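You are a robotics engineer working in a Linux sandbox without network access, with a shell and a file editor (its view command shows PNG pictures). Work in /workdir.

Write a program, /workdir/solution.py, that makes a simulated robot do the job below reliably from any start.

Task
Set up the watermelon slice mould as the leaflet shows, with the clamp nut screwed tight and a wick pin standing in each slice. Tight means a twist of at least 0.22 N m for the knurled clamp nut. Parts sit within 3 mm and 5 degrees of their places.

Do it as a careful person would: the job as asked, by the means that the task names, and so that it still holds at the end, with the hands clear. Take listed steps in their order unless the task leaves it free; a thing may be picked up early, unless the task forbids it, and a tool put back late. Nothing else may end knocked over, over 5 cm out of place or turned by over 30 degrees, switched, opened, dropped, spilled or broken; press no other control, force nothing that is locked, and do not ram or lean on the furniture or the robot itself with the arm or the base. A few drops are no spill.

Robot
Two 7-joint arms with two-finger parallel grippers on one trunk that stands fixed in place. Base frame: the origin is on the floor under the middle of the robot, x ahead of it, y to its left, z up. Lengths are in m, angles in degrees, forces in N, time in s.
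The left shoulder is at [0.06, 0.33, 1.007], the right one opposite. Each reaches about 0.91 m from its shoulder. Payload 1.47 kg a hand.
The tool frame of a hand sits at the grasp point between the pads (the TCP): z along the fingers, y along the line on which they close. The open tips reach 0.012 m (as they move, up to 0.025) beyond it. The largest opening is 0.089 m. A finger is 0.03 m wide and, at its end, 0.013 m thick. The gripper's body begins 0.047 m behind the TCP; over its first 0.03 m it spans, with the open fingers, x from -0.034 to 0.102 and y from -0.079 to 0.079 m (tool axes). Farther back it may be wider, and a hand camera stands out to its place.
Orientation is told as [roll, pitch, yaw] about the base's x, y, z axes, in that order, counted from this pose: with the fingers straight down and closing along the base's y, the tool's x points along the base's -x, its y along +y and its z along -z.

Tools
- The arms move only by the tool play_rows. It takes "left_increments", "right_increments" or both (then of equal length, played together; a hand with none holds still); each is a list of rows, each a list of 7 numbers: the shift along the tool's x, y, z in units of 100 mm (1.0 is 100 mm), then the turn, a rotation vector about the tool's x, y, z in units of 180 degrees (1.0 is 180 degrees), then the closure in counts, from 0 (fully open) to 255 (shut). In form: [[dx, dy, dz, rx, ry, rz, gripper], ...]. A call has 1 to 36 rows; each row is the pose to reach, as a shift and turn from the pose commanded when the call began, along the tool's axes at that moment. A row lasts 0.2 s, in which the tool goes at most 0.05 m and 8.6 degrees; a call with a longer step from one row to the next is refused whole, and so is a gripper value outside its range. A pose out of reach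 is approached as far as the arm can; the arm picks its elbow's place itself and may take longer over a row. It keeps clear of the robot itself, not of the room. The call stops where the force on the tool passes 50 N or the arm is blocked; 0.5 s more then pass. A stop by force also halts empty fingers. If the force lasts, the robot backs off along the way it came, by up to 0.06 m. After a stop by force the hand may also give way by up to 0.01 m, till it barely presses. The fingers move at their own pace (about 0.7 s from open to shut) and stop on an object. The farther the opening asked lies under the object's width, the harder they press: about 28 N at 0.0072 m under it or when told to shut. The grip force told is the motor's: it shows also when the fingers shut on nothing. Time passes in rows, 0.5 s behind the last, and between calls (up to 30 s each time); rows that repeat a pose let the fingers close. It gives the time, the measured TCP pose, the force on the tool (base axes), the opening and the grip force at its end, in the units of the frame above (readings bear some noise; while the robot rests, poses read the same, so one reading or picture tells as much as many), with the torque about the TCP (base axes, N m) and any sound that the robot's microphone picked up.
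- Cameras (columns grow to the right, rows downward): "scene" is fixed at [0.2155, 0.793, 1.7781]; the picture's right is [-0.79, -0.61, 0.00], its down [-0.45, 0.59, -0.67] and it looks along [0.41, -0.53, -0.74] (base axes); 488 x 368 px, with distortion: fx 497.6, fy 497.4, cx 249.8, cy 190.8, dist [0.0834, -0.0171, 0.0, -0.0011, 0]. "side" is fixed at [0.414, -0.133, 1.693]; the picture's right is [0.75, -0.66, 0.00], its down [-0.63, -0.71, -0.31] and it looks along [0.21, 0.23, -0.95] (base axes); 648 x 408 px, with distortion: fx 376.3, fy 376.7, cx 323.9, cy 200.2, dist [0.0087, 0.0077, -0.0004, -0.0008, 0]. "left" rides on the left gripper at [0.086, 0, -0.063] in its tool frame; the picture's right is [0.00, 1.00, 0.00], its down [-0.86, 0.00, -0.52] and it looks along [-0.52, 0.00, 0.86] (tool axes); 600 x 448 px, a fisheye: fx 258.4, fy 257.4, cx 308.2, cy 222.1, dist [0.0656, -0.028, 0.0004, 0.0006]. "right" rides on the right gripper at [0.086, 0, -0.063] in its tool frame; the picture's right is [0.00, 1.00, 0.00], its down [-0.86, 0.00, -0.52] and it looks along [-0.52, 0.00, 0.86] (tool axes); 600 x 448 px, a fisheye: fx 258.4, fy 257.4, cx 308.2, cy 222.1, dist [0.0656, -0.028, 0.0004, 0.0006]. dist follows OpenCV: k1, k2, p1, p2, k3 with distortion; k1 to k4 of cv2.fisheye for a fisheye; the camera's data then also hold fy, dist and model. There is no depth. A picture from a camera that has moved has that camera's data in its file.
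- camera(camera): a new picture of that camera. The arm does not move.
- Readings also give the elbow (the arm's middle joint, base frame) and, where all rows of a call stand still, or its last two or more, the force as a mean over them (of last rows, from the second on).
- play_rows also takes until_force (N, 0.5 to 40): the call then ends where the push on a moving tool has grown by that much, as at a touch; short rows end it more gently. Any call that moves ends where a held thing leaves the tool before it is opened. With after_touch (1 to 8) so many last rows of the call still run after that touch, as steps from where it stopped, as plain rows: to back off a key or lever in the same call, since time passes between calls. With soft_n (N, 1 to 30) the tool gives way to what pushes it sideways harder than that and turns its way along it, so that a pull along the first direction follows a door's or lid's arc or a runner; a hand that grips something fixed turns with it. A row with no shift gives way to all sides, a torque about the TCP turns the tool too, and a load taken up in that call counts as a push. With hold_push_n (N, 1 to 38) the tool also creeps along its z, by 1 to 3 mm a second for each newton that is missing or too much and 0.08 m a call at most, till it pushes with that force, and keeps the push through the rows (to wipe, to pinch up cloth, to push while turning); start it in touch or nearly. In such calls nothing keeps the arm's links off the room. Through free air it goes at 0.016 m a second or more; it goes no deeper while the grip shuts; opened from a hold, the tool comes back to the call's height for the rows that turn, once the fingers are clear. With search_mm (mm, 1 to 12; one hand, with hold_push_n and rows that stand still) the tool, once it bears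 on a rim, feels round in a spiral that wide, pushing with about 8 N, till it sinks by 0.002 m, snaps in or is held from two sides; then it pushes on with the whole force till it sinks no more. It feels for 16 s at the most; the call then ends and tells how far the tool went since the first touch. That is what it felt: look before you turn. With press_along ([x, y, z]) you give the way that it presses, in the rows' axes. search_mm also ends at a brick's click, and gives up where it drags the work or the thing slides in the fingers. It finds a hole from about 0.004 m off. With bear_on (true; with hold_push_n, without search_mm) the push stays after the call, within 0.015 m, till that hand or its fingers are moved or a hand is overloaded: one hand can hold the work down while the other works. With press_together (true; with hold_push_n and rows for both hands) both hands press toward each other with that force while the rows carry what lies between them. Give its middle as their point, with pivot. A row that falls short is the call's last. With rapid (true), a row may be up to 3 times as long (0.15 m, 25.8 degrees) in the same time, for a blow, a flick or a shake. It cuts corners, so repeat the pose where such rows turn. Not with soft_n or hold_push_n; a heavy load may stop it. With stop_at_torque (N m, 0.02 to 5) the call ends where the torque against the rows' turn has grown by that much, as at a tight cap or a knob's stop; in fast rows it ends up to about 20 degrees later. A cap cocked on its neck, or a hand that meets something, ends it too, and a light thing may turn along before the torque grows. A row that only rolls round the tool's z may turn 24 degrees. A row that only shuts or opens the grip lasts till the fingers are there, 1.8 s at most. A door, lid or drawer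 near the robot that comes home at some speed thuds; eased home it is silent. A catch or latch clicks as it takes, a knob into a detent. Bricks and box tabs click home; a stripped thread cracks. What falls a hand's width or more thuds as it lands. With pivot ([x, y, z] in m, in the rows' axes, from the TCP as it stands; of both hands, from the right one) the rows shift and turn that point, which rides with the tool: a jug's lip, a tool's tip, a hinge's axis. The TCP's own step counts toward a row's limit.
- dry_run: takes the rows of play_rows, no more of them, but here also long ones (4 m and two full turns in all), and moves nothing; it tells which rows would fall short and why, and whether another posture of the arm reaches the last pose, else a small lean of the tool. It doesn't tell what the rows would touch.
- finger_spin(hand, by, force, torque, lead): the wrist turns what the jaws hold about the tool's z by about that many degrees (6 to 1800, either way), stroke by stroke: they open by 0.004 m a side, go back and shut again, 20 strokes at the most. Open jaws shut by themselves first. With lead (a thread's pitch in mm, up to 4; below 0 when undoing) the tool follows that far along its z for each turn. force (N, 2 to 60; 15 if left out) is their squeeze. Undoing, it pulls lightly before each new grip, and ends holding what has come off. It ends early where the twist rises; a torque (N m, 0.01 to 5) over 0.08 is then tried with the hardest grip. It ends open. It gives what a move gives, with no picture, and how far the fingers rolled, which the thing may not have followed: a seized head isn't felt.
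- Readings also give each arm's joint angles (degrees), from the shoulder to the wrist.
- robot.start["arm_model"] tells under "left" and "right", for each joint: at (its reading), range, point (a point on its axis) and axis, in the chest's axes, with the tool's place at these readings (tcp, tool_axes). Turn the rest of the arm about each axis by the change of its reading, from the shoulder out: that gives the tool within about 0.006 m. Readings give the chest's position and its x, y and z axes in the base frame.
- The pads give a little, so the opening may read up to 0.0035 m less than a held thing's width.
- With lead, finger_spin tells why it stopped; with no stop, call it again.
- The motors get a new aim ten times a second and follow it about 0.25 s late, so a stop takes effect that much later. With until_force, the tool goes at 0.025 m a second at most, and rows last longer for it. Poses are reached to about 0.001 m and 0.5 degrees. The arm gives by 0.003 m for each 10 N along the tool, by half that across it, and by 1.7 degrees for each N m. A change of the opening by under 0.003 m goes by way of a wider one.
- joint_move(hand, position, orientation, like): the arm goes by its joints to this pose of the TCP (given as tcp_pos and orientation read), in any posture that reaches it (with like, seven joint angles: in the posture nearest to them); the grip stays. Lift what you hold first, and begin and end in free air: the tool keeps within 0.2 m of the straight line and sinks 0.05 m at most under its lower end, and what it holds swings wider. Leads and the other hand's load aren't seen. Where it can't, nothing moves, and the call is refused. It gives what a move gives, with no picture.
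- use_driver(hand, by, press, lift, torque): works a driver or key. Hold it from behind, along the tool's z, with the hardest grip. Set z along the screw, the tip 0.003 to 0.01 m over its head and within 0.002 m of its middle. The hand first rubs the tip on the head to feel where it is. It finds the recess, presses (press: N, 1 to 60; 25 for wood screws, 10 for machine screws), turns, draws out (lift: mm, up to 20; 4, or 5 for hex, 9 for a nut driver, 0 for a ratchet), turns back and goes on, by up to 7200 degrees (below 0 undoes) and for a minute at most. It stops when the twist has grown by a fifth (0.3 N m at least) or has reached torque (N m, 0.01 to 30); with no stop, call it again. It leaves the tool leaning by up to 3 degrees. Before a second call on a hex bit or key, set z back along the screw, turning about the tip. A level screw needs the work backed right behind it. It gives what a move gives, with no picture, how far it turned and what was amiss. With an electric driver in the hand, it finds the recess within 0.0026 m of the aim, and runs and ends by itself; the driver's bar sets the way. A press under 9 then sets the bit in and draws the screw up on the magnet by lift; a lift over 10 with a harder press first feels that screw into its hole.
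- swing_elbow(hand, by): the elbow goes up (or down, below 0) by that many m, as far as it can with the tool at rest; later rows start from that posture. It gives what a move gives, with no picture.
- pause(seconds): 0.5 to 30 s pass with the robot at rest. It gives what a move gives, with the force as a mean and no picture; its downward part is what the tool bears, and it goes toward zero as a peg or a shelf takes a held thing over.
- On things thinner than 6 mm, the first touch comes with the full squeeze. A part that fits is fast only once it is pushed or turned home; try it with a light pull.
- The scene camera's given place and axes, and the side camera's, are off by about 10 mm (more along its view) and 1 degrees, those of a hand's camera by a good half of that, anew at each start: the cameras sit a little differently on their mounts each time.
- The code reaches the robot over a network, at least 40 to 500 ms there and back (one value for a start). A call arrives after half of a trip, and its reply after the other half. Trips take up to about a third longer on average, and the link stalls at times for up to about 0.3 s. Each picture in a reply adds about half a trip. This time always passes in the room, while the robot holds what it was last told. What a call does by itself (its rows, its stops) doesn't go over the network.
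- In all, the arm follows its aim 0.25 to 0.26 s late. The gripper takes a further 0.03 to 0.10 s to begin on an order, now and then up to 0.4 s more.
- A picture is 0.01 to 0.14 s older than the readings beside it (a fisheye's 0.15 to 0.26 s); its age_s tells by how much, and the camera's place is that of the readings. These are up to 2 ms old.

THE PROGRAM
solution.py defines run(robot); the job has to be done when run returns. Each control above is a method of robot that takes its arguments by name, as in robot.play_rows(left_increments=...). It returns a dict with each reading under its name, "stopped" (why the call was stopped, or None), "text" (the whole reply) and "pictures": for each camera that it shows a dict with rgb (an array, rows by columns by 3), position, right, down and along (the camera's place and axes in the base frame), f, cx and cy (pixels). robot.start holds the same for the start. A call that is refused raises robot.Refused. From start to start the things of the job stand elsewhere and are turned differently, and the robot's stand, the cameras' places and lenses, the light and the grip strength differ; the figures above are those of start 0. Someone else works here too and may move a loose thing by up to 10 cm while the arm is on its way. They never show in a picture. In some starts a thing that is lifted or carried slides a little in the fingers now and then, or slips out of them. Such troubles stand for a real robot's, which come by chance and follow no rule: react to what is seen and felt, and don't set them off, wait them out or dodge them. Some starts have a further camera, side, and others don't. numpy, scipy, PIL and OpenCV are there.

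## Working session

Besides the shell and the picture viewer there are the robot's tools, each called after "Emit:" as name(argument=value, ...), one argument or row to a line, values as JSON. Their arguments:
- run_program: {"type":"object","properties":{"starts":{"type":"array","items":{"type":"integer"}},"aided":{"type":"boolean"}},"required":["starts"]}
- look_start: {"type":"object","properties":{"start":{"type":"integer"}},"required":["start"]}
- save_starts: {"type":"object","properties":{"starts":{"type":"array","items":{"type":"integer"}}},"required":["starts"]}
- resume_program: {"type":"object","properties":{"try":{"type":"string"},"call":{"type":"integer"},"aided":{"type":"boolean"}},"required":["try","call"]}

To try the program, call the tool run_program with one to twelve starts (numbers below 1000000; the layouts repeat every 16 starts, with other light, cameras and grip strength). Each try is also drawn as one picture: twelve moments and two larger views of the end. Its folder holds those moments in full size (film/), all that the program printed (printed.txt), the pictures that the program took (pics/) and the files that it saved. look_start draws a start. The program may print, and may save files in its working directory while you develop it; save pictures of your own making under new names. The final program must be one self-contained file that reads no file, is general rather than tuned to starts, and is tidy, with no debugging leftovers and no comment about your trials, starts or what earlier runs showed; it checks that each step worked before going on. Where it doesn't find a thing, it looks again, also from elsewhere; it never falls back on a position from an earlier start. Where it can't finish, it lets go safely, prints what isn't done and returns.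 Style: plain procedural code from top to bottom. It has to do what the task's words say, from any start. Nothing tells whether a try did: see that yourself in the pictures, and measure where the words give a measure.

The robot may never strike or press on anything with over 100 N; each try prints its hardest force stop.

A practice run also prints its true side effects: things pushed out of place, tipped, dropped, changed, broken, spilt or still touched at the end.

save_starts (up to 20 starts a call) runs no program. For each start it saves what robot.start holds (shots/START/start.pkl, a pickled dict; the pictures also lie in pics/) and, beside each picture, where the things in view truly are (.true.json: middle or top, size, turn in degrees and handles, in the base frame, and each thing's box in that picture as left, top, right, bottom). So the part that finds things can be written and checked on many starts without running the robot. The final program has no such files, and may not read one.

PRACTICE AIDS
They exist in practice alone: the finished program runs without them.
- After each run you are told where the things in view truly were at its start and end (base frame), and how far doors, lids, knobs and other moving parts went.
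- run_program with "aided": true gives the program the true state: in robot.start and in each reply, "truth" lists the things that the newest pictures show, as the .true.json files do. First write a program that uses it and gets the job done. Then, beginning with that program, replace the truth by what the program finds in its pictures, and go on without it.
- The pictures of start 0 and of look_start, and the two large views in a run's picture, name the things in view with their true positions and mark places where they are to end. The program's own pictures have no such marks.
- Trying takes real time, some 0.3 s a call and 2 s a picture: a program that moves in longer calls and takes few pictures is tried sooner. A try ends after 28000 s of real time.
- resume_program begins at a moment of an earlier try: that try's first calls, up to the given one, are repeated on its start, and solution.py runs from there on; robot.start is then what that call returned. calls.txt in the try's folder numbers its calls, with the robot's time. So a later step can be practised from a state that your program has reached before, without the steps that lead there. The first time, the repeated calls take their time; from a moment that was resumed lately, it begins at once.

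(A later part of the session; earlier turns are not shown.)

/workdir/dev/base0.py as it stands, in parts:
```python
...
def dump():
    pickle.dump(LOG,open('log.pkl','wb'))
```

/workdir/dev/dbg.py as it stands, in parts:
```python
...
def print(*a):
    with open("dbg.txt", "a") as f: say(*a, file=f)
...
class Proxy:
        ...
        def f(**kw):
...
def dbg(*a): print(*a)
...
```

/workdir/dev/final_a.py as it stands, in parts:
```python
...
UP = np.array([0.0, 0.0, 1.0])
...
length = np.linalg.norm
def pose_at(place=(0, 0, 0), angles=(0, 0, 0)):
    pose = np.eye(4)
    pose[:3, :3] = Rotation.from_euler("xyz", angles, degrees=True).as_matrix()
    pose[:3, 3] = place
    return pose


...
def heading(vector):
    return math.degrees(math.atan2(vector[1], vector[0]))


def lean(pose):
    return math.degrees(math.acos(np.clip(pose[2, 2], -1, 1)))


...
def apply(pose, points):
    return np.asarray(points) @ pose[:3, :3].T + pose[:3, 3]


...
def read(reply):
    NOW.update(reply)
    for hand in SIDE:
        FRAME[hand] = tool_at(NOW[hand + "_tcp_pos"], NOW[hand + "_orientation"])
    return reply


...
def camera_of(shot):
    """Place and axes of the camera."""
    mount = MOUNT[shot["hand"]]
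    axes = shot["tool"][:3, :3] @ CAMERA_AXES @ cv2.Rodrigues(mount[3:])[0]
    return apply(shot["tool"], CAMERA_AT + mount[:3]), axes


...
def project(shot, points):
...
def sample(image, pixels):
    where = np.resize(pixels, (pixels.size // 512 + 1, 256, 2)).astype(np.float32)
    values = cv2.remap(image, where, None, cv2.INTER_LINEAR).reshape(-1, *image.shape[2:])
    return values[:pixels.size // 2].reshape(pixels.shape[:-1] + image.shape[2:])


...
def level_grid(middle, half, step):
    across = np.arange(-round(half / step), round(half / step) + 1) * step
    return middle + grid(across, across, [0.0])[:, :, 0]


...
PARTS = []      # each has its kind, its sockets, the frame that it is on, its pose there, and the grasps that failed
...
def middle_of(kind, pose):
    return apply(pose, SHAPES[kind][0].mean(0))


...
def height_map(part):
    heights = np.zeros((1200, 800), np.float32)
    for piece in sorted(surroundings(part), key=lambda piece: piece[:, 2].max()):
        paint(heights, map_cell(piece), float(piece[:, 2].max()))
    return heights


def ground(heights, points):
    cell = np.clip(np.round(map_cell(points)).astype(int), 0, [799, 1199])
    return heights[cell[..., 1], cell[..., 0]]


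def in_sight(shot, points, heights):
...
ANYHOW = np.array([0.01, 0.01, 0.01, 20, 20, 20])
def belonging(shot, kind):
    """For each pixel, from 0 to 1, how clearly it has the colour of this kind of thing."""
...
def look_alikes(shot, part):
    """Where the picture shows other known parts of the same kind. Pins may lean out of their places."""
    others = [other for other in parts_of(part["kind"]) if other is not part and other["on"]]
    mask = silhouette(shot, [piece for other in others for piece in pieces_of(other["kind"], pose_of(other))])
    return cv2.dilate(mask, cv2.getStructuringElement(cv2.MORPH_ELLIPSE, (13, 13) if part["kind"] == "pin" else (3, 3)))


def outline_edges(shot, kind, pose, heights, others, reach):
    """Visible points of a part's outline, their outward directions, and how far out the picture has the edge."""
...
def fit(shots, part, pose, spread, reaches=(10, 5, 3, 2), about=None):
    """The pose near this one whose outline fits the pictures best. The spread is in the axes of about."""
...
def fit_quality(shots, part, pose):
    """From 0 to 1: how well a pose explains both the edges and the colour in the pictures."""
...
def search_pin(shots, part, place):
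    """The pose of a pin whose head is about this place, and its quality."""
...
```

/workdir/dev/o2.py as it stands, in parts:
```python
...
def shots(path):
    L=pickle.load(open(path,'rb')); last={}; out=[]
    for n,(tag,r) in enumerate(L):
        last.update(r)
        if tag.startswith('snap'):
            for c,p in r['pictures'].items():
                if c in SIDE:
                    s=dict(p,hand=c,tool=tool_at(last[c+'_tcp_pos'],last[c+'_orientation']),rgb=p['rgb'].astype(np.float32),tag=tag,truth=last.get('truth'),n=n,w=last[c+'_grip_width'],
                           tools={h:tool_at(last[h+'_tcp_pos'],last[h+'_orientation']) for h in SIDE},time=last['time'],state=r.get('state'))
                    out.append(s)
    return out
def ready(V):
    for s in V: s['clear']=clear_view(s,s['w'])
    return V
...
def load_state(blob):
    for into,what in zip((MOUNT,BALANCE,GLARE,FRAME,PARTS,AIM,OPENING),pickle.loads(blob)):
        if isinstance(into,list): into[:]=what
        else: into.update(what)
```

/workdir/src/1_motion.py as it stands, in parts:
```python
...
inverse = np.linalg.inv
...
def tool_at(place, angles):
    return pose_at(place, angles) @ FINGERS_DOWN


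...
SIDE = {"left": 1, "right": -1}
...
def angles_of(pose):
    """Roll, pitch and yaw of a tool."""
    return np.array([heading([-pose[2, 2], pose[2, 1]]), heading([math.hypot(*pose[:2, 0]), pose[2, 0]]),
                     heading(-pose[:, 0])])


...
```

View /workdir/v/a.png

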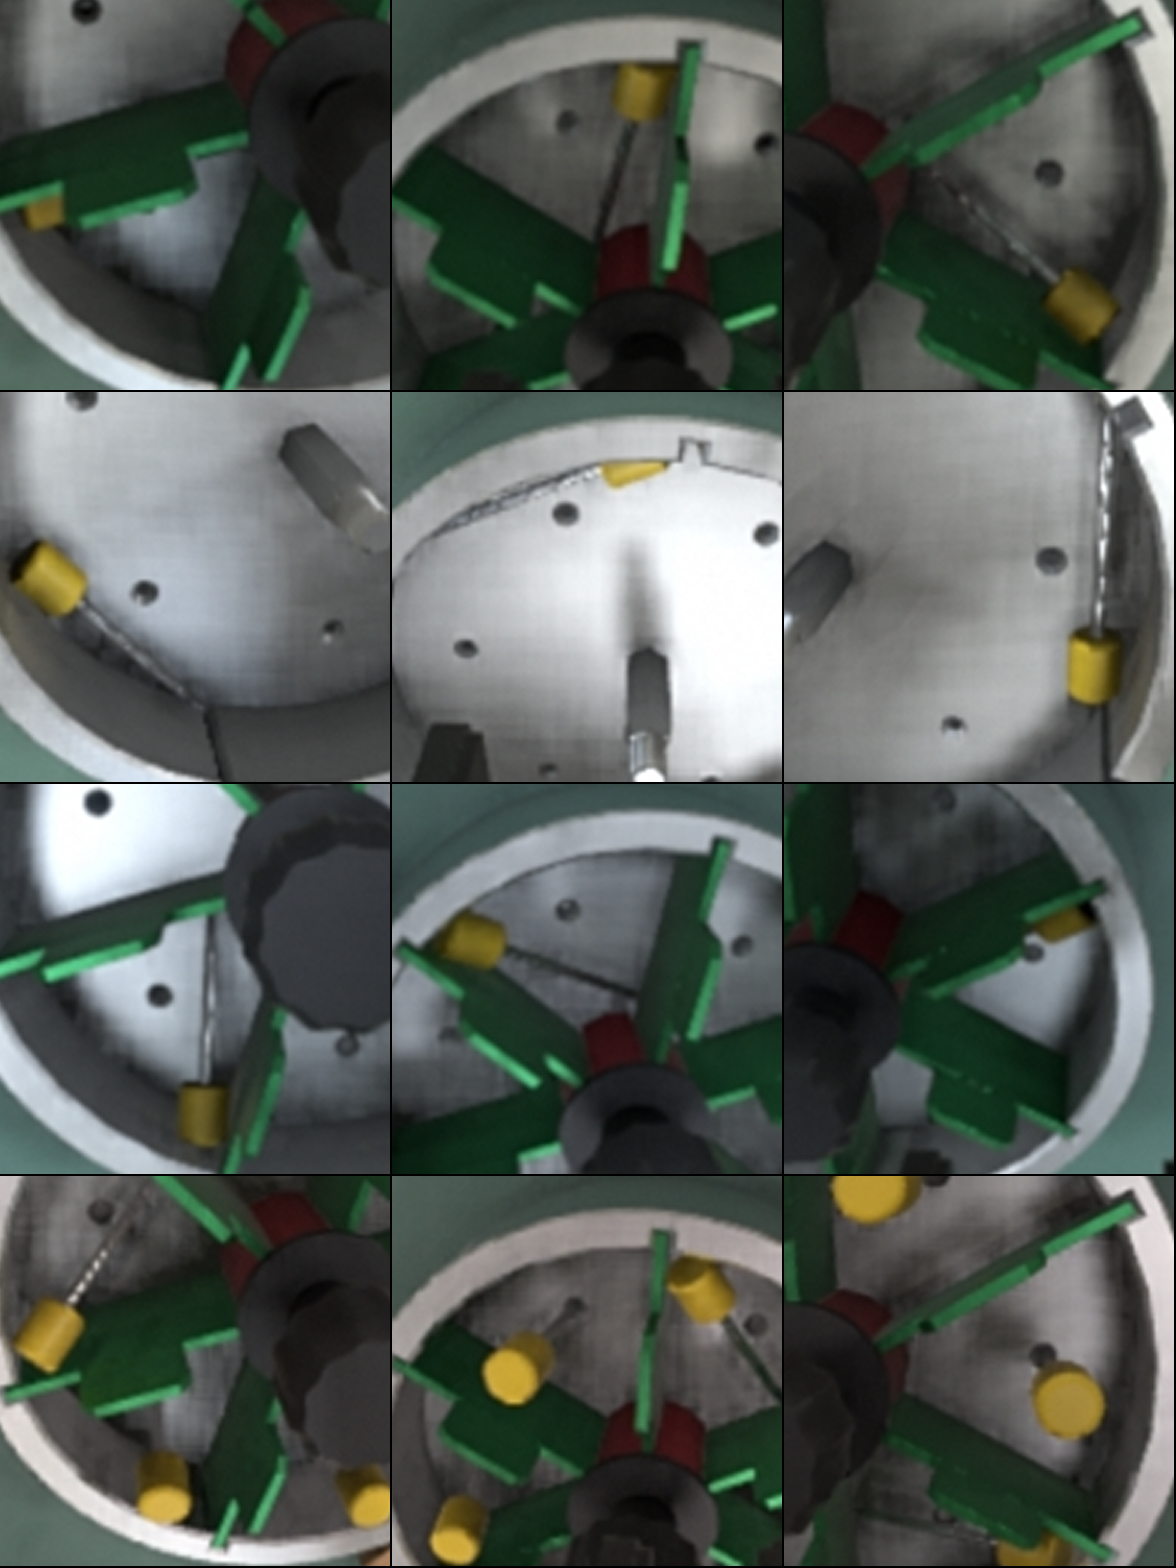

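```bash
cd /workdir; cat > dev/k1.py <<'EOF'
exec(open('dev/o2.py').read())
import re
cases=[]
for d in sorted(glob.glob('runs/03[0-9]_start*')):
    try: t=open(d+'/dbg.txt').read()
    except Exception: continue
    if 'search pin' not in t: continue
    L=pickle.load(open(d+'/log.pkl','rb')); calls=[n for n,(tt,r) in enumerate(L) if tt.startswith('snap')]
    S={s['n']:s for s in shots(d+'/log.pkl')}
    k=0
    for m in re.finditer(r'search pin \[([^\]]*)\] (\S+)\n   found pin true-est \[([^\]]*)\]',t):
        ns=[calls[int(x)] for x in re.findall(r'\[pic (\d+) ',t[:m.start()])[-3:]]
        k+=1
        if k>9 and k%5: continue
        V=[S[n] for n in ns]
        st=pickle.loads(V[-1]['state'])
        if 'sockets' not in st[4][0]: continue
        cases.append(dict(run=d[5:],shots=[dict(s,rgb=s['rgb'].astype(np.uint8)) for s in V],place=np.array(m.group(1).split(),float),err=np.array(m.group(3).split(),float),q=float(m.group(2))))
        print(d,ns,cases[-1]['err'],round(cases[-1]['q'],2))
pickle.dump(cases,open('v/pins.pkl','wb')); print(len(cases))
EOF
python3 dev/k1.py
```

```text
bash:  4570 Killed                     python3 dev/k1.py
```

```bash
cd /workdir; free -m | head -2; sed -i "s/rgb=p\['rgb'\].astype(np.float32)/rgb=p['rgb'] if 'LEAN' in globals() else p['rgb'].astype(np.float32)/" dev/o2.py; sed -i "s/^import re/import re; LEAN=1/; s/    L=pickle.load(open(d+'\/log.pkl','rb')); calls=\[n for n,(tt,r) in enumerate(L) if tt.startswith('snap')\]/    L=pickle.load(open(d+'\/log.pkl','rb')); calls=[n for n,(tt,r) in enumerate(L) if tt.startswith('snap')]; del L/" dev/k1.py; python3 dev/k1.py; df -h /workdir | tail -1
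```

```text
               total        used        free      shared  buff/cache   available
Mem:            3987         238        3852          13          40        3748
runs/033_start620 [238, 240, 242] [ -6.4  13.7 -28.6] 0.67
runs/033_start620 [262, 264, 266] [ 1.1 -2.8 -3.9] 0.59
runs/033_start620 [390, 392, 394] [ 0.7 -1.2  1.3] 1.11
runs/033_start620 [430, 432, 434] [ 1.3 -1.5  2. ] 1.04
runs/033_start620 [469, 471, 473] [ 0.4 -1.8  1.9] 1.08
runs/033_start620 [494, 496, 498] [ 0.5 -1.7  1.7] 1.05
runs/033_start620 [520, 522, 524] [ 1.1 -1.1  1.6] 0.78
runs/033_start620 [545, 547, 549] [ 0.1 -2.1  1.7] 0.95
runs/033_start620 [634, 636, 638] [  2.6  22.6 -16.7] 0.41
runs/033_start620 [730, 732, 734] [  3.3  23.2 -19.7] 0.53
runs/033_start620 [1046, 1048, 1050] [  0.7  22.6 -25.7] 0.47
runs/033_start623 [346, 348, 350] [-1.6 -0.2 -0. ] 1.21
runs/033_start623 [373, 375, 377] [-1.5 -0.2  0.4] 1.21
runs/033_start623 [401, 403, 405] [-1.4 -0.5  0.8] 1.27
runs/033_start624 [500, 502, 504] [ 1.1 -0.5  0.9] 1.03
runs/033_start626 [259, 261, 263] [ 0.1 -1.1  1. ] 1.23
runs/037_start620 [250, 252, 254] [ -5.   14.1 -28.9] 0.59
runs/037_start620 [274, 276, 278] [ -5.8  14.6 -29.6] 0.66
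runs/037_start620 [314, 316, 318] [ -5.6  14.4 -28.7] 0.63
runs/037_start620 [338, 340, 342] [ -5.8  14.6 -29.3] 0.61
runs/037_start620 [463, 465, 467] [ 0.4 -0.9  3.4] 1.12
runs/037_start620 [494, 496, 498] [-1.5 -0.7  0.1] 1.18
runs/037_start628 [290, 292, 294] [ 2.8 -4.2  7.1] 0.68
runs/037_start628 [465, 467, 469] [-0.7 -2.2 -0.2] 0.66
runs/037_start628 [505, 507, 509] [-0.9 -1.2  0.4] 0.9
runs/037_start628 [550, 552, 554] [ -1.8  34.7 -23. ] 0.55
runs/037_start628 [624, 626, 628] [-0.5 -1.5 -0.3] 0.59
runs/037_start628 [643, 645, 647] [ -3.2  35.2 -22.8] 0.63
runs/037_start628 [705, 707, 709] [ -2.8  35.5 -22.2] 0.62
runs/037_start628 [731, 733, 735] [-0.7 -1.4  0.5] 0.65
runs/037_start628 [750, 752, 754] [ -1.8  34.7 -23.2] 0.55
runs/037_start628 [813, 815, 817] [ -1.7  34.7 -23.8] 0.6
runs/037_start628 [1031, 1033, 1035] [ -3.2  35.4 -22.5] 0.6
runs/037_start628 [1174, 1176, 1178] [-0.6 -1.4 -0. ] 0.68
runs/037_start628 [1287, 1289, 1291] [-0.8 -1.5 -0.2] 0.71
runs/037_start628 [1405, 1407, 1409] [ -2.5  36.4 -22.4] 0.53
runs/037_start628 [1605, 1607, 1609] [ -3.2  35.8 -22.5] 0.57
runs/037_start628 [1751, 1753, 1755] [-0.1 -1.4  0.2] 0.8
runs/037_start628 [1876, 1878, 1880] [ -0.8  34.6 -23.2] 0.6
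runs/037_start628 [2077, 2079, 2081] [ -5.4   4.7 -16.6] 0.58
runs/037_start628 [2216, 2218, 2220] [ -0.9  34.6 -22.7] 0.6
runs/037_start629 [281, 283, 285] [-1.3 -0.3 -0.3] 1.09
runs/037_start631 [289, 291, 293] [  0.7   5.2 -20.9] 0.91
runs/037_start631 [315, 317, 319] [  1.8   4.8 -19.2] 0.75
runs/037_start631 [344, 346, 348] [  0.6   5.2 -20.9] 0.9
runs/037_start631 [524, 526, 528] [1.6 0.  0.5] 1.01
runs/037_start631 [553, 555, 557] [-0.6 -0.5 -0.5] 1.12
runs/037_start632 [246, 249, 251] [-10.6   0.8 -26.6] 0.88
runs/037_start632 [271, 273, 275] [-10.8   0.6 -27.1] 0.87
runs/037_start632 [295, 297, 299] [-10.7   0.5 -26.3] 0.89
runs/037_start632 [321, 323, 325] [-10.6   0.7 -26.4] 0.84
runs/037_start632 [443, 445, 447] [0.5 0.3 3. ] 1.14
runs/037_start632 [483, 485, 487] [1.  0.5 3.3] 1.1
runs/037_start632 [522, 524, 526] [1.3 0.5 3. ] 0.74
runs/037_start632 [554, 556, 558] [-1.3 -0.5 -0.2] 1.21
runs/037_start633 [242, 244, 246] [-0.4  0.1 -1.1] 1.15
runs/037_start633 [270, 272, 274] [-1.4 -0.6  0.3] 1.25
57
/dev/vda        252G  8.1G   74G  10% /
```

```bash
cd /workdir; cat > dev/k2.py <<'EOF'
exec(open('dev/o2.py').read())
def dbg(*a): pass
for a in sys.argv[1:]: exec(open(a).read())
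C=pickle.load(open('v/pins.pkl','rb')); errs=[]; t0=time.time()
for i,c in enumerate(C):
    V=[dict(s,rgb=s['rgb'].astype(np.float32)) for s in c['shots']]; load_state(V[-1]['state']); ready(V)
    part=[p for p in PARTS if p['kind']=='pin' and p['on'] is None]
    if not part: errs.append('  - '); continue
    pose,q=search_pin(V,part[0],c['place'])
    cen=apply(pose,0.03*UP); T=min((np.array(t['centre']) for t in V[-1]['truth'] if 'pin' in t['name'].split()),key=lambda t:length(t-cen))
    errs.append('%2.0f/%.1f'%(1000*length(T-cen),q))
last=None
for c,e in zip(C,errs):
    if c['run']!=last: print('\n'+c['run'],end=' '); last=c['run']
    print(e,end=' ')
print('\nbad',sum('/' in e and float(e.split('/')[0])>5 for e in errs),'time',time.time()-t0)
EOF
cat > dev/k3.py <<'EOF'
def shaft_scores(shots, part, head, ways):
    heights, score, weight = height_map(part), 0, 12
    points = head + ways[:, None] * np.linspace(0.008, 0.054, 24)[:, None]
    for shot in shots:
        image = np.log(cv2.GaussianBlur(shot["rgb"], (0, 0), 0.6) + 15)
        across = np.cross(ways[:, None], points - camera_of(shot)[0])
        across *= 0.003 / (length(across, axis=2, keepdims=True) + 1e-9)
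        left, middle, right = (sample(image, project(shot, points + side * across)) for side in (-1, 0, 1))
        ridge = length(middle - (left + right) / 2, axis=2) - length(left - right, axis=2) / 2
        coloured = np.maximum(belonging(shot, "pin"), belonging(shot, "divider"))
        seen = in_sight(shot, points, heights) & (sample(coloured, project(shot, points)) < 0.5)
        score, weight = score + (np.tanh(ridge / 0.3) * seen).sum(1), weight + seen.sum(1)
    return score / weight * (points[:, -1, 2] > ground(heights, points[:, -1]) - 0.001)
EOF
cat > dev/k4.py <<'EOF'
ss0=shaft_scores
def shaft_scores(shots, part, head, ways):
    points = head + ways[:, None] * np.linspace(0.008, 0.054, 24)[:, None]
    near = cv2.dilate(height_map(part), np.ones((5, 5)))
    rests = (points[..., 2] < ground(near, points) + 0.004).any(1) | (ways[:, 2] < 0.1) | (ways[:, 2] > 0.99)
    return ss0(shots, part, head, ways) * rests
EOF
(python3 dev/k2.py > /tmp/a0 & python3 dev/k2.py dev/k3.py > /tmp/a1; wait; python3 dev/k2.py dev/k4.py > /tmp/a2 & python3 dev/k2.py dev/k3.py dev/k4.py > /tmp/a3; wait); cat /tmp/a0 /tmp/a1 /tmp/a2 /tmp/a3
```

```text
033_start620 32/0.7  5/0.6  2/1.1  3/1.0  2/1.1  2/1.0  2/0.8  3/0.9 32/0.3 30/0.5 47/0.4 
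033_start623  2/1.2  2/1.2  2/1.3 
033_start624  2/1.0 
033_start626  1/1.2 
037_start620 33/0.6 33/0.7 33/0.6 33/0.6  4/1.1  2/1.2 
037_start628  9/0.7 42/0.6  2/0.9 42/0.5  2/0.6 42/0.6 42/0.6  2/0.7 42/0.6 42/0.6 42/0.6  1/0.7  2/0.7 42/0.5 42/0.6  1/0.8 42/0.6 18/0.6 41/0.6 
037_start629  1/1.1 
037_start631 22/0.9 22/0.9 22/0.9  2/1.0  1/1.1 
037_start632 29/0.9 29/0.8 28/0.9 29/0.8  3/1.2  3/1.1  3/0.7  1/1.2 
037_start633  1/1.2  2/1.2 
bad 28 time 197.72744631767273

033_start620 32/0.6 33/0.7  2/1.1  3/1.0  2/1.1  2/1.0  2/0.8  3/0.9 32/0.3 30/0.5 47/0.4 
033_start623  2/1.2  2/1.2  2/1.3 
033_start624  2/1.0 
033_start626 37/0.6 
037_start620 23/0.8 23/0.7 23/0.8 23/0.7  4/1.1  2/1.2 
037_start628  9/0.7 42/0.6  2/0.9 42/0.5  2/0.6 42/0.6 42/0.6  2/0.7 42/0.6 42/0.6 42/0.6  1/0.7  2/0.7 42/0.5 42/0.6  1/0.8 42/0.6 18/0.6 41/0.6 
037_start629  1/1.1 
037_start631 22/0.9 22/0.8 22/0.9  2/1.0  1/1.1 
037_start632 29/0.9 29/0.9 28/0.9 29/0.8  3/1.2  3/1.1  3/0.7  1/1.2 
037_start633  1/1.2  2/1.2 
bad 30 time 210.04991149902344

033_start620 32/0.7  5/0.6  2/1.1  3/1.0  2/1.1  2/1.0  2/0.8  3/0.9 32/0.3 30/0.5 47/0.4 
033_start623  2/1.2  2/1.2  2/1.3 
033_start624  2/1.0 
033_start626  1/1.2 
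037_start620 33/0.6 33/0.7 33/0.6 33/0.6  4/1.1  2/1.2 
037_start628  9/0.7 42/0.6  2/0.9 42/0.5  2/0.6 42/0.6 42/0.6  2/0.7 42/0.6 42/0.6 42/0.6  1/0.7  2/0.7 42/0.5 42/0.6  1/0.8 42/0.6 18/0.6 41/0.6 
037_start629  1/1.1 
037_start631 22/0.9 22/0.9 22/0.9  2/1.0  1/1.1 
037_start632 19/0.8 20/0.7 19/0.8 19/0.7  3/1.2  3/1.1  3/0.7  1/1.2 
037_start633  1/1.2  2/1.2 
bad 28 time 185.11783456802368

033_start620 32/0.6  5/0.7  2/1.1  3/1.0  2/1.1  2/1.0  2/0.8  3/0.9 32/0.3 30/0.5 47/0.4 
033_start623  2/1.2  2/1.2  2/1.3 
033_start624  2/1.0 
033_start626  1/1.2 
037_start620 36/0.7 33/0.6 33/0.6  2/0.7  4/1.1  2/1.2 
037_start628  9/0.7 42/0.6  2/0.9 42/0.5  2/0.6 42/0.6 42/0.6  2/0.7 42/0.6 42/0.6 42/0.6  1/0.7  2/0.7 42/0.5 42/0.6  1/0.8 42/0.6 18/0.6 41/0.6 
037_start629  1/1.1 
037_start631 22/0.9 22/0.8 22/0.9  2/1.0  1/1.1 
037_start632 19/0.8 19/0.9 19/0.9 19/0.9  3/1.2  3/1.1  3/0.7  1/1.2 
037_start633  1/1.2  2/1.2 
bad 27 time 185.06972789764404
```

```bash
cd /workdir; cat > dev/k5.py <<'EOF'
def search_pin(shots, part, place):
    """The pose of a pin whose head is about this place, and its quality."""
    def along(way, head):
        return pose_at(head + 0.0545 * way, [0, math.degrees(math.acos(-way[2])), heading(-way)])
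    shifting = ANYHOW * [1, 1, 1, 0, 0, 0]
    head = middle_of("pin", fit(shots, part, pose_at(place - 0.0545 * UP), shifting))
    ways = np.array([-pose_at(angles=[0, tilt, yaw])[:3, 2] for tilt in range(1, 180, 3)
                     for yaw in np.arange(0, 360, 3 / math.sin(math.radians(tilt)))])
    scores, found = shaft_scores(shots, part, head, ways), []
    for _ in range(6):
        way = ways[scores.argmax()]
        scores[ways @ way > 0.95] = -1
        pose = along(way, head)
        for _ in range(2):
            middle = middle_of("pin", fit(shots, part, pose, shifting, (4, 2)))
            near = way + level_grid(np.zeros(3), 0.1, 0.01).reshape(-1, 3) @ pose[:3, :3].T
            near /= length(near, axis=1, keepdims=True)
            fine = shaft_scores(shots, part, middle, near)
            way = near[fine.argmax()]
            pose = along(way, middle)
        heights = height_map(part)
        edges = np.concatenate([outline_edges(shot, "pin", pose, heights, look_alikes(shot, part), 3)[2] for shot in shots])
        edges = edges[np.isfinite(edges)]
        rough = np.sqrt(np.mean(np.minimum(np.abs(edges - np.median(edges)), 2) ** 2))
        found.append((fine.max(), fit_quality(shots, part, pose), rough, pose))
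    ALL.append((found, shots[-1]["truth"]))
    best = max(found, key=lambda f: f[0] / f[2] ** 2)
    return best[3], min(2.5 * best[0], 1.5 * best[1])
ALL=[]
import atexit
atexit.register(lambda: pickle.dump(ALL,open('v/cands.pkl','wb')))
EOF
timeout 570 python3 dev/k2.py dev/k5.py
```

```text
033_start620 32/0.7  5/0.6  2/1.1  3/1.0  3/1.0  2/1.1  2/0.8  3/0.9 45/0.3 30/0.5 41/0.2 
033_start623  2/1.2  2/1.2  2/1.3 
033_start624  1/1.0 
033_start626  1/1.2 
037_start620  2/0.7  2/0.7 32/0.4  2/0.6  4/1.1  2/1.2 
037_start628 14/0.8  2/0.7  2/0.9  1/0.6  2/0.6  2/0.5  2/0.6  2/0.6  2/0.5  2/0.6  2/0.7  2/0.7  2/0.7  2/0.6  1/0.4  1/0.8 17/0.5  1/0.6  2/0.5 
037_start629  1/1.1 
037_start631  4/0.8  8/0.7  4/0.8  2/1.0  1/1.1 
037_start632  2/0.8 29/0.9  3/0.6 28/0.8  3/1.2  3/1.1  3/0.7  1/1.2 
037_start633  1/1.1  2/1.3 
bad 10 time 283.68086791038513<string>:27: RuntimeWarning: divide by zero encountered in scalar divide
```

```bash
cd /workdir; cat > dev/k6.py <<'EOF'
exec(open('dev/o2.py').read())
A=pickle.load(open('v/cands.pkl','rb'))
def err(pose,truth):
    cen=apply(pose,0.03*UP); return 1000*min(length(np.array(t['centre'])-cen) for t in truth if 'pin' in t['name'].split())
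E=[[err(f[3],t) for f in found] for found,t in A]
print('no good candidate',sum(min(e)>5 for e in E), 'rank of good', np.bincount([int(np.argmax(np.array(e)<5)) for e in E if min(e)<=5]))
for name,key in dict(a=lambda f:f[0]/(f[2]+.01)**2,b=lambda f:f[0]/(f[2]+.01)**3,c=lambda f:f[0]/(f[2]+.01)**4,d=lambda f:f[0]*f[1]**2,e=lambda f:f[0]*f[1]**4,g=lambda f:f[0]*f[1]**2/(f[2]+.01)**2,h=lambda f:f[0]*f[1]/(f[2]+.01)**2,i=lambda f:f[0]*f[1]**8).items():
    print(name,sum(e[int(np.argmax([key(f) for f in found]))]>5 for e,(found,t) in zip(E,A)))
for e,(found,t) in zip(E,A):
    k=int(np.argmax([f[0]/(f[2]+.01)**2 for f in found]))
    if e[k]>5: print(' | '.join('%2.0f s%.2f q%.2f r%.2f l%.0f'%(x,*f[:3],lean(f[3])) for x,f in zip(e,found)))
EOF
python3 dev/k6.py
```

```text
no good candidate 8 rank of good [29  6  8  1  5]
a 10
b 10
c 10
d 10
e 10
g 10
h 10
i 10
32 s0.32 q0.44 r1.27 l153 | 22 s0.19 q0.53 r1.07 l124 | 28 s0.23 q0.41 r1.25 l53 | 39 s0.18 q0.60 r1.00 l174 | 44 s0.18 q0.54 r1.12 l149 | 33 s0.16 q0.54 r0.95 l131
31 s0.12 q0.30 r0.47 l84 | 43 s0.18 q0.49 r0.36 l146 | 44 s0.14 q0.26 r0.41 l153 | 39 s0.12 q0.15 r1.02 l115 | 45 s0.12 q0.44 r0.10 l165 | 49 s0.12 q0.33 r0.50 l163
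30 s0.19 q0.39 r0.34 l80 | 44 s0.21 q0.44 r0.56 l145 | 27 s0.16 q0.38 r0.32 l71 | 40 s0.16 q0.23 r0.37 l119 | 36 s0.17 q0.24 r0.81 l102 | 32 s0.16 q0.17 r0.70 l88
48 s0.16 q0.28 r0.69 l139 | 38 s0.14 q0.17 r0.32 l110 | 49 s0.14 q0.43 r0.09 l170 |  7 s0.16 q0.35 r0.25 l19 | 41 s0.13 q0.17 r0.00 l126 | 27 s0.10 q0.20 r0.50 l72
32 s0.26 q0.44 r1.31 l153 | 22 s0.21 q0.57 r1.07 l126 | 40 s0.23 q0.56 r1.09 l171 | 44 s0.23 q0.54 r1.16 l152 | 30 s0.22 q0.55 r1.15 l153 | 32 s0.17 q0.49 r0.95 l131
 9 s0.54 q0.44 r1.13 l100 | 14 s0.46 q0.55 r0.91 l88 |  8 s0.40 q0.39 r1.22 l136 | 15 s0.28 q0.38 r1.28 l159 |  4 s0.13 q0.39 r1.30 l127 | 33 s0.19 q0.33 r1.26 l144
42 s0.25 q0.52 r1.25 l151 | 32 s0.19 q0.51 r1.27 l170 | 17 s0.21 q0.48 r1.30 l124 | 17 s0.19 q0.56 r1.06 l127 |  9 s0.14 q0.57 r1.07 l108 | 28 s0.17 q0.42 r1.40 l151
21 s0.40 q0.57 r1.20 l114 | 39 s0.31 q0.62 r1.08 l163 |  2 s0.33 q0.57 r1.13 l66 | 28 s0.30 q0.55 r1.20 l131 |  8 s0.28 q0.66 r0.99 l79 | 38 s0.29 q0.35 r1.39 l153
29 s0.42 q0.57 r1.04 l137 | 19 s0.28 q0.60 r1.05 l109 | 27 s0.18 q0.49 r1.28 l46 | 14 s0.20 q0.58 r1.14 l100 | 28 s0.17 q0.58 r1.07 l127 | 44 s0.14 q0.50 r1.30 l155
28 s0.42 q0.55 r1.13 l137 | 19 s0.28 q0.62 r1.01 l110 | 27 s0.21 q0.53 r1.23 l47 | 34 s0.17 q0.56 r1.13 l151 | 10 s0.18 q0.59 r1.10 l92 | 33 s0.24 q0.50 r1.18 l144
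```

```bash
cd /workdir; grep OFFS runs/037_start633/dbg.txt | awk 'NR<=14 || NR%5==0' | cut -c1-100; for r in runs/032_start6* runs/037_start6*; do echo -n "$(grep -c OFFS $r/dbg.txt) "; done
```

```text
OFFS t911 2.0 5.6 5.5 5.3 1.4 4.2 | 2 6 6 6 1 4
OFFS t920 2.1 5.8 5.5 5.3 1.4 4.4 | 2 6 6 6 1 5
OFFS t928 2.3 4.0 5.5 5.3 1.4 4.4 | 2 4 6 6 1 5
OFFS t938 2.3 4.2 5.7 5.4 1.4 4.8 | 2 5 6 6 1 5
OFFS t949 2.3 4.4 5.7 5.4 1.4 4.7 | 2 5 6 6 1 5
OFFS t959 2.3 4.4 5.5 5.4 1.4 4.7 | 2 5 6 6 1 5
OFFS t969 2.3 4.4 5.5 5.5 1.4 4.7 | 2 5 6 6 1 5
OFFS t977 2.4 4.6 5.7 5.4 1.4 5.5 | 2 5 6 6 1 6
OFFS t987 2.4 4.4 5.6 5.4 1.4 5.4 | 2 5 6 6 1 6
OFFS t997 2.4 4.4 5.5 5.5 1.4 5.5 | 2 5 6 6 1 6
OFFS t1006 2.4 5.0 5.5 3.1 1.4 5.4 | 2 5 6 3 1 6
OFFS t1016 2.4 5.0 5.4 3.1 1.5 5.5 | 2 5 6 3 1 6
OFFS t1034 2.5 5.2 5.5 3.1 1.4 3.1 | 3 6 6 3 1 3
OFFS t1044 2.5 5.2 5.5 3.1 1.6 3.1 | 3 6 6 3 1 3
OFFS t1055 2.5 5.4 5.5 3.0 1.4 3.1 | 3 6 6 3 1 3
OFFS t1104 2.5 1.0 5.3 3.1 1.5 3.3 | 3 1 6 3 1 4
OFFS t1156 2.7 0.8 5.3 3.4 1.6 3.5 | 3 1 6 4 1 4
OFFS t1210 3.0 1.0 5.4 3.4 1.6 4.1 | 3 1 6 4 1 4
OFFS t1265 3.0 1.0 5.4 3.5 1.6 4.1 | 3 1 6 4 1 4
OFFS t1319 3.1 0.8 5.6 3.7 1.6 4.5 | 3 1 6 4 1 5
OFFS t1373 3.3 1.0 5.6 3.7 1.6 4.6 | 3 1 6 4 1 5
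OFFS t1428 4.0 0.8 5.6 4.0 1.6 5.1 | 4 1 6 4 2 6
OFFS t1482 4.7 1.0 5.6 4.2 1.8 5.3 | 5 1 6 5 2 6
OFFS t1536 4.8 1.0 5.8 4.2 1.8 5.3 | 5 1 6 5 2 6
OFFS t1600 2.7 0.2 1.8 1.3 1.8 5.3 | 3 0 2 1 2 6
7 10 9 9 8 12 7 20 8 7 9 8 9 8 0 10 6 8 10 67 
```

```bash
cd /workdir; cat > dev/q10.py <<'EOF'
import pickle,sys,numpy as np
exec(open('src/1_motion.py').read())
np.set_printoptions(precision=1,suppress=True,linewidth=200)
L=pickle.load(open('runs/%s/log.pkl'%sys.argv[1],'rb')); k=0
for i,(n,r) in enumerate(L[:-1]):
    if n=='play_rows':
        for h in SIDE:
            rows=r['args'].get(h+'_increments')
            if rows and len(rows)==14 and rows[-1][6]==255:
                st=pickle.loads(r['state']); aim=st[5][h]; prev=L[i-1][1]; F=tool_at(prev[h+'_tcp_pos'],prev[h+'_orientation'])
                k+=1
                if k<14 or k%6==0 or k>58: print(k,i,h,'t%.0f'%r['time'],'at',(apply(inverse(st[3]['pan']),aim[:3,3])*1000),angles_of(aim),'err',(F-aim)[:3,3]*1000,'ang',angles_of(F)-angles_of(aim),np.array(prev[h+'_joint angles']).round(), L[i-1][0])
EOF
python3 dev/q10.py 037_start633
```

```text
1 299 right t726 at [ 25.4  42.6 111.8] [  -0.2   19.9 -150.2] err [-0.3 -0.3  0.1] ang [ 0.1 -0.   0.1] [ 20.  54.  29.  67. -34.  46.  25.] play_rows
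2 314 left t763 at [-31.1  45.3 108.9] [ -0.2  10.1 149.4] err [-0.1 -0.6 -0.4] ang [-0.3  0.1 -0.2] [ 13.  23.   8. 111.  -3.  36.  -9.] play_rows
3 328 right t798 at [ 46.2  -0.4 111.5] [   0.1   15.1 -150.2] err [ 0.8 -1.   0.6] ang [-0.1 -0.1 -0.4] [ 24.  53.  17.  63. -18.  51.  13.] play_rows
4 341 right t832 at [-54.6  -4.2 107.1] [  -0.4   10.  -150.6] err [ 0.2 -0.1 -0.5] ang [-0.1  0.2 -0.6] [ 24.  38.  18.  88. -17.  46.  20.] play_rows
5 354 right t864 at [ 23.8 -49.9 108.9] [ -0.2  10.3 -90.9] err [1.  0.3 0.5] ang [ 0.4  0.1 -0.6] [ 12.  52.  28.  65. -15.  61. -53.] play_rows
6 369 right t900 at [-30.9 -46.  108.2] [   0.2   10.6 -150.8] err [ 0.6  2.  -0.7] ang [-0.1  0.3 -0.7] [ 21.  36.  16.  91. -16.  44.  15.] play_rows
7 377 left t918 at [-24.7  39.4  96. ] [  0.   0. 159.] err [-0.9 -1.8  1.6] ang [-0.4  0.4 -0.4] [14. 31.  8. 98. -6. 52.  4.] play_rows
8 381 left t926 at [-24.3  39.6  96. ] [  0.    0.  159.1] err [-0.2 -1.4  1.7] ang [-0.1  0.4 -0.3] [14. 31.  8. 98. -6. 52.  4.] play_rows
9 385 left t936 at [52.6  3.  96. ] [  0.    0.  128.5] err [-0.5 -2.1  1.1] ang [-0.4  0.2 -0.3] [ 14.  49.  13.  67. -11.  64. -25.] play_rows
10 389 left t946 at [52.2  3.8 96. ] [  0.    0.  128.5] err [-0.2 -2.4  2.4] ang [-0.5  0.3 -0.3] [ 14.  49.  13.  68. -11.  64. -25.] play_rows
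11 393 left t956 at [52.2  3.8 96. ] [  0.    0.  128.5] err [-0.4 -1.7  1.1] ang [-0.7  0.1 -0.1] [ 14.  49.  12.  68. -11.  64. -24.] play_rows
12 397 left t966 at [52.   3.8 96. ] [  0.    0.  128.5] err [-0.5 -1.9  1.5] ang [-0.5  0.1 -0. ] [ 14.  49.  12.  68. -11.  64. -24.] play_rows
13 401 left t975 at [-47.6   4.5  96. ] [  0.   0. 155.] err [-1.2 -1.6  0.4] ang [-0.4  0.4 -0.2] [ 17.  29.  10. 100.  -7.  51.   4.] play_rows
18 422 right t1028 at [-23.4 -41.6  96. ] [   0.     0.  -176.2] err [1.5 1.5 0.9] ang [-0.3  0.4 -0.8] [ 25.  47.  14.  72. -12.  62.  37.] play_rows
24 443 left t1082 at [-24.6  36.4  96. ] [  0.    0.  143.8] err [ 1.2 -1.9  0.9] ang [-0.6  0.4 -0.1] [ 13.  31.  10.  97.  -7.  52. -10.] play_rows
30 467 left t1142 at [48.8  5.2 96. ] [   0.     0.  -156.4] err [ 0.3 -1.5  1.3] ang [ 0.1  0.6 -0.5] [21. 47.  1. 69. -1. 63. 45.] play_rows
36 491 left t1208 at [48.4  5.4 96. ] [   0.     0.  -156.4] err [-0.1 -2.1  1.1] ang [ 0.2  0.4 -0.5] [22. 47. -1. 70.  0. 63. 45.] play_rows
42 515 left t1273 at [48.6  5.4 96. ] [   0.     0.  -156.5] err [ 0.5 -1.4  1.6] ang [ 0.   0.5 -0.3] [23. 47. -2. 69.  1. 63. 44.] play_rows
48 539 left t1338 at [48.   5.6 96. ] [   0.     0.  -156.5] err [ 0.3 -1.8  1.2] ang [ 0.1  0.4 -0.6] [23. 47. -2. 69.  1. 63. 44.] play_rows
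54 563 left t1403 at [47.8  5.6 96. ] [   0.     0.  -156.5] err [-0.2 -2.9  2. ] ang [ 0.2  0.4 -0.4] [23. 47. -2. 70.  2. 63. 44.] play_rows
59 583 left t1457 at [48.   5.6 96. ] [   0.     0.  -156.4] err [ 0.  -1.2  2.4] ang [ 0.1  0.3 -0.5] [23. 47. -2. 69.  2. 63. 44.] play_rows
60 587 left t1468 at [48.   5.8 96. ] [   0.     0.  -156.4] err [ 0.4 -1.5  2. ] ang [ 0.2  0.6 -0.3] [23. 47. -2. 70.  2. 63. 44.] play_rows
61 591 left t1479 at [47.8  5.6 96. ] [   0.     0.  -156.5] err [-0.  -1.5  1.5] ang [ 0.1  0.5 -0.3] [23. 47. -2. 70.  2. 63. 44.] play_rows
62 595 left t1490 at [48.   5.6 96. ] [   0.     0.  -156.4] err [ 0.7 -2.3  2.3] ang [ 0.1  0.3 -0.6] [23. 47. -2. 69.  2. 63. 44.] play_rows
63 599 left t1500 at [48.   5.6 96. ] [   0.     0.  -156.5] err [ 0.1 -1.8  1.6] ang [ 0.1  0.5 -0.4] [23. 47. -2. 70.  2. 63. 44.] play_rows
64 603 left t1511 at [48.   5.6 96. ] [   0.     0.  -156.5] err [ 0.5 -2.1  2.7] ang [ 0.2  0.7 -0.3] [23. 47. -2. 70.  2. 63. 44.] play_rows
65 607 left t1522 at [47.8  5.8 96. ] [   0.     0.  -156.4] err [ 0.7 -2.2  1.7] ang [ 0.2  0.4 -0.4] [23. 47. -2. 70.  2. 63. 44.] play_rows
66 611 left t1533 at [48.   5.6 96. ] [   0.     0.  -156.5] err [-0.1 -2.3  2.4] ang [ 0.1  0.7 -0.3] [23. 47. -2. 70.  2. 62. 44.] play_rows
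67 615 left t1544 at [48.   5.8 96. ] [   0.     0.  -156.5] err [ 0.1 -2.   2.3] ang [ 0.   0.7 -0.2] [23. 47. -3. 70.  2. 63. 44.] play_rows
68 621 left t1557 at [29.2 45.8 96. ] [  0.    0.  146.3] err [ 1.  -2.1  2.4] ang [-0.3  0.3 -0.3] [ 14.  40.   7.  82.  -5.  58. -12.] play_rows
69 626 left t1568 at [24.4 47.4 96. ] [  0.    0.  161.3] err [0.3 0.3 0.5] ang [ 0.  -0.1 -0.3] [16. 39.  4. 83. -3. 58.  2.] joint_move
70 630 left t1578 at [47.4  5.6 96. ] [   0.     0.  -156.5] err [-0.4 -0.3  0.1] ang [-0.1  0.   0.1] [23. 47. -2. 70.  2. 63. 44.] play_rows
71 635 right t1593 at [-51.8  -4.   96. ] [   0.     0.  -142.1] err [ 2.3  1.6 -0.1] ang [-0.1  0.5 -0.6] [ 26.  47.  18.  72. -14.  63.   8.] play_rows
72 637 left t1600 at [-165.6  359.1  240. ] [  0.   0. 180.] err [ 0.3  0.3 -0.4] ang [0.2 0.1 0. ] [ -4.  -9. -11. 125.  -2.  64. -14.] play_rows
73 641 right t1611 at [-29.2 -42.6  96. ] [   0.    0. -146.] err [ 1.5  1.3 -0.8] ang [ 0.2  0.7 -0.8] [ 22.  46.  17.  74. -14.  61.   8.] play_rows
74 643 left t1618 at [-165.8  359.1  240. ] [  0.   0. 180.] err [-0.8 -0.4 -1. ] ang [  -0.1    0.1 -359.9] [ -5.  -9. -10. 125.  -2.  64. -13.] play_rows
75 646 left t1625 at [-28.  -45.6  96. ] [  0.    0.  151.6] err [-0.3 -1.  -0. ] ang [-0.2  0.   0. ] [21. 37.  9. 87. -7. 56.  4.] play_rows
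```

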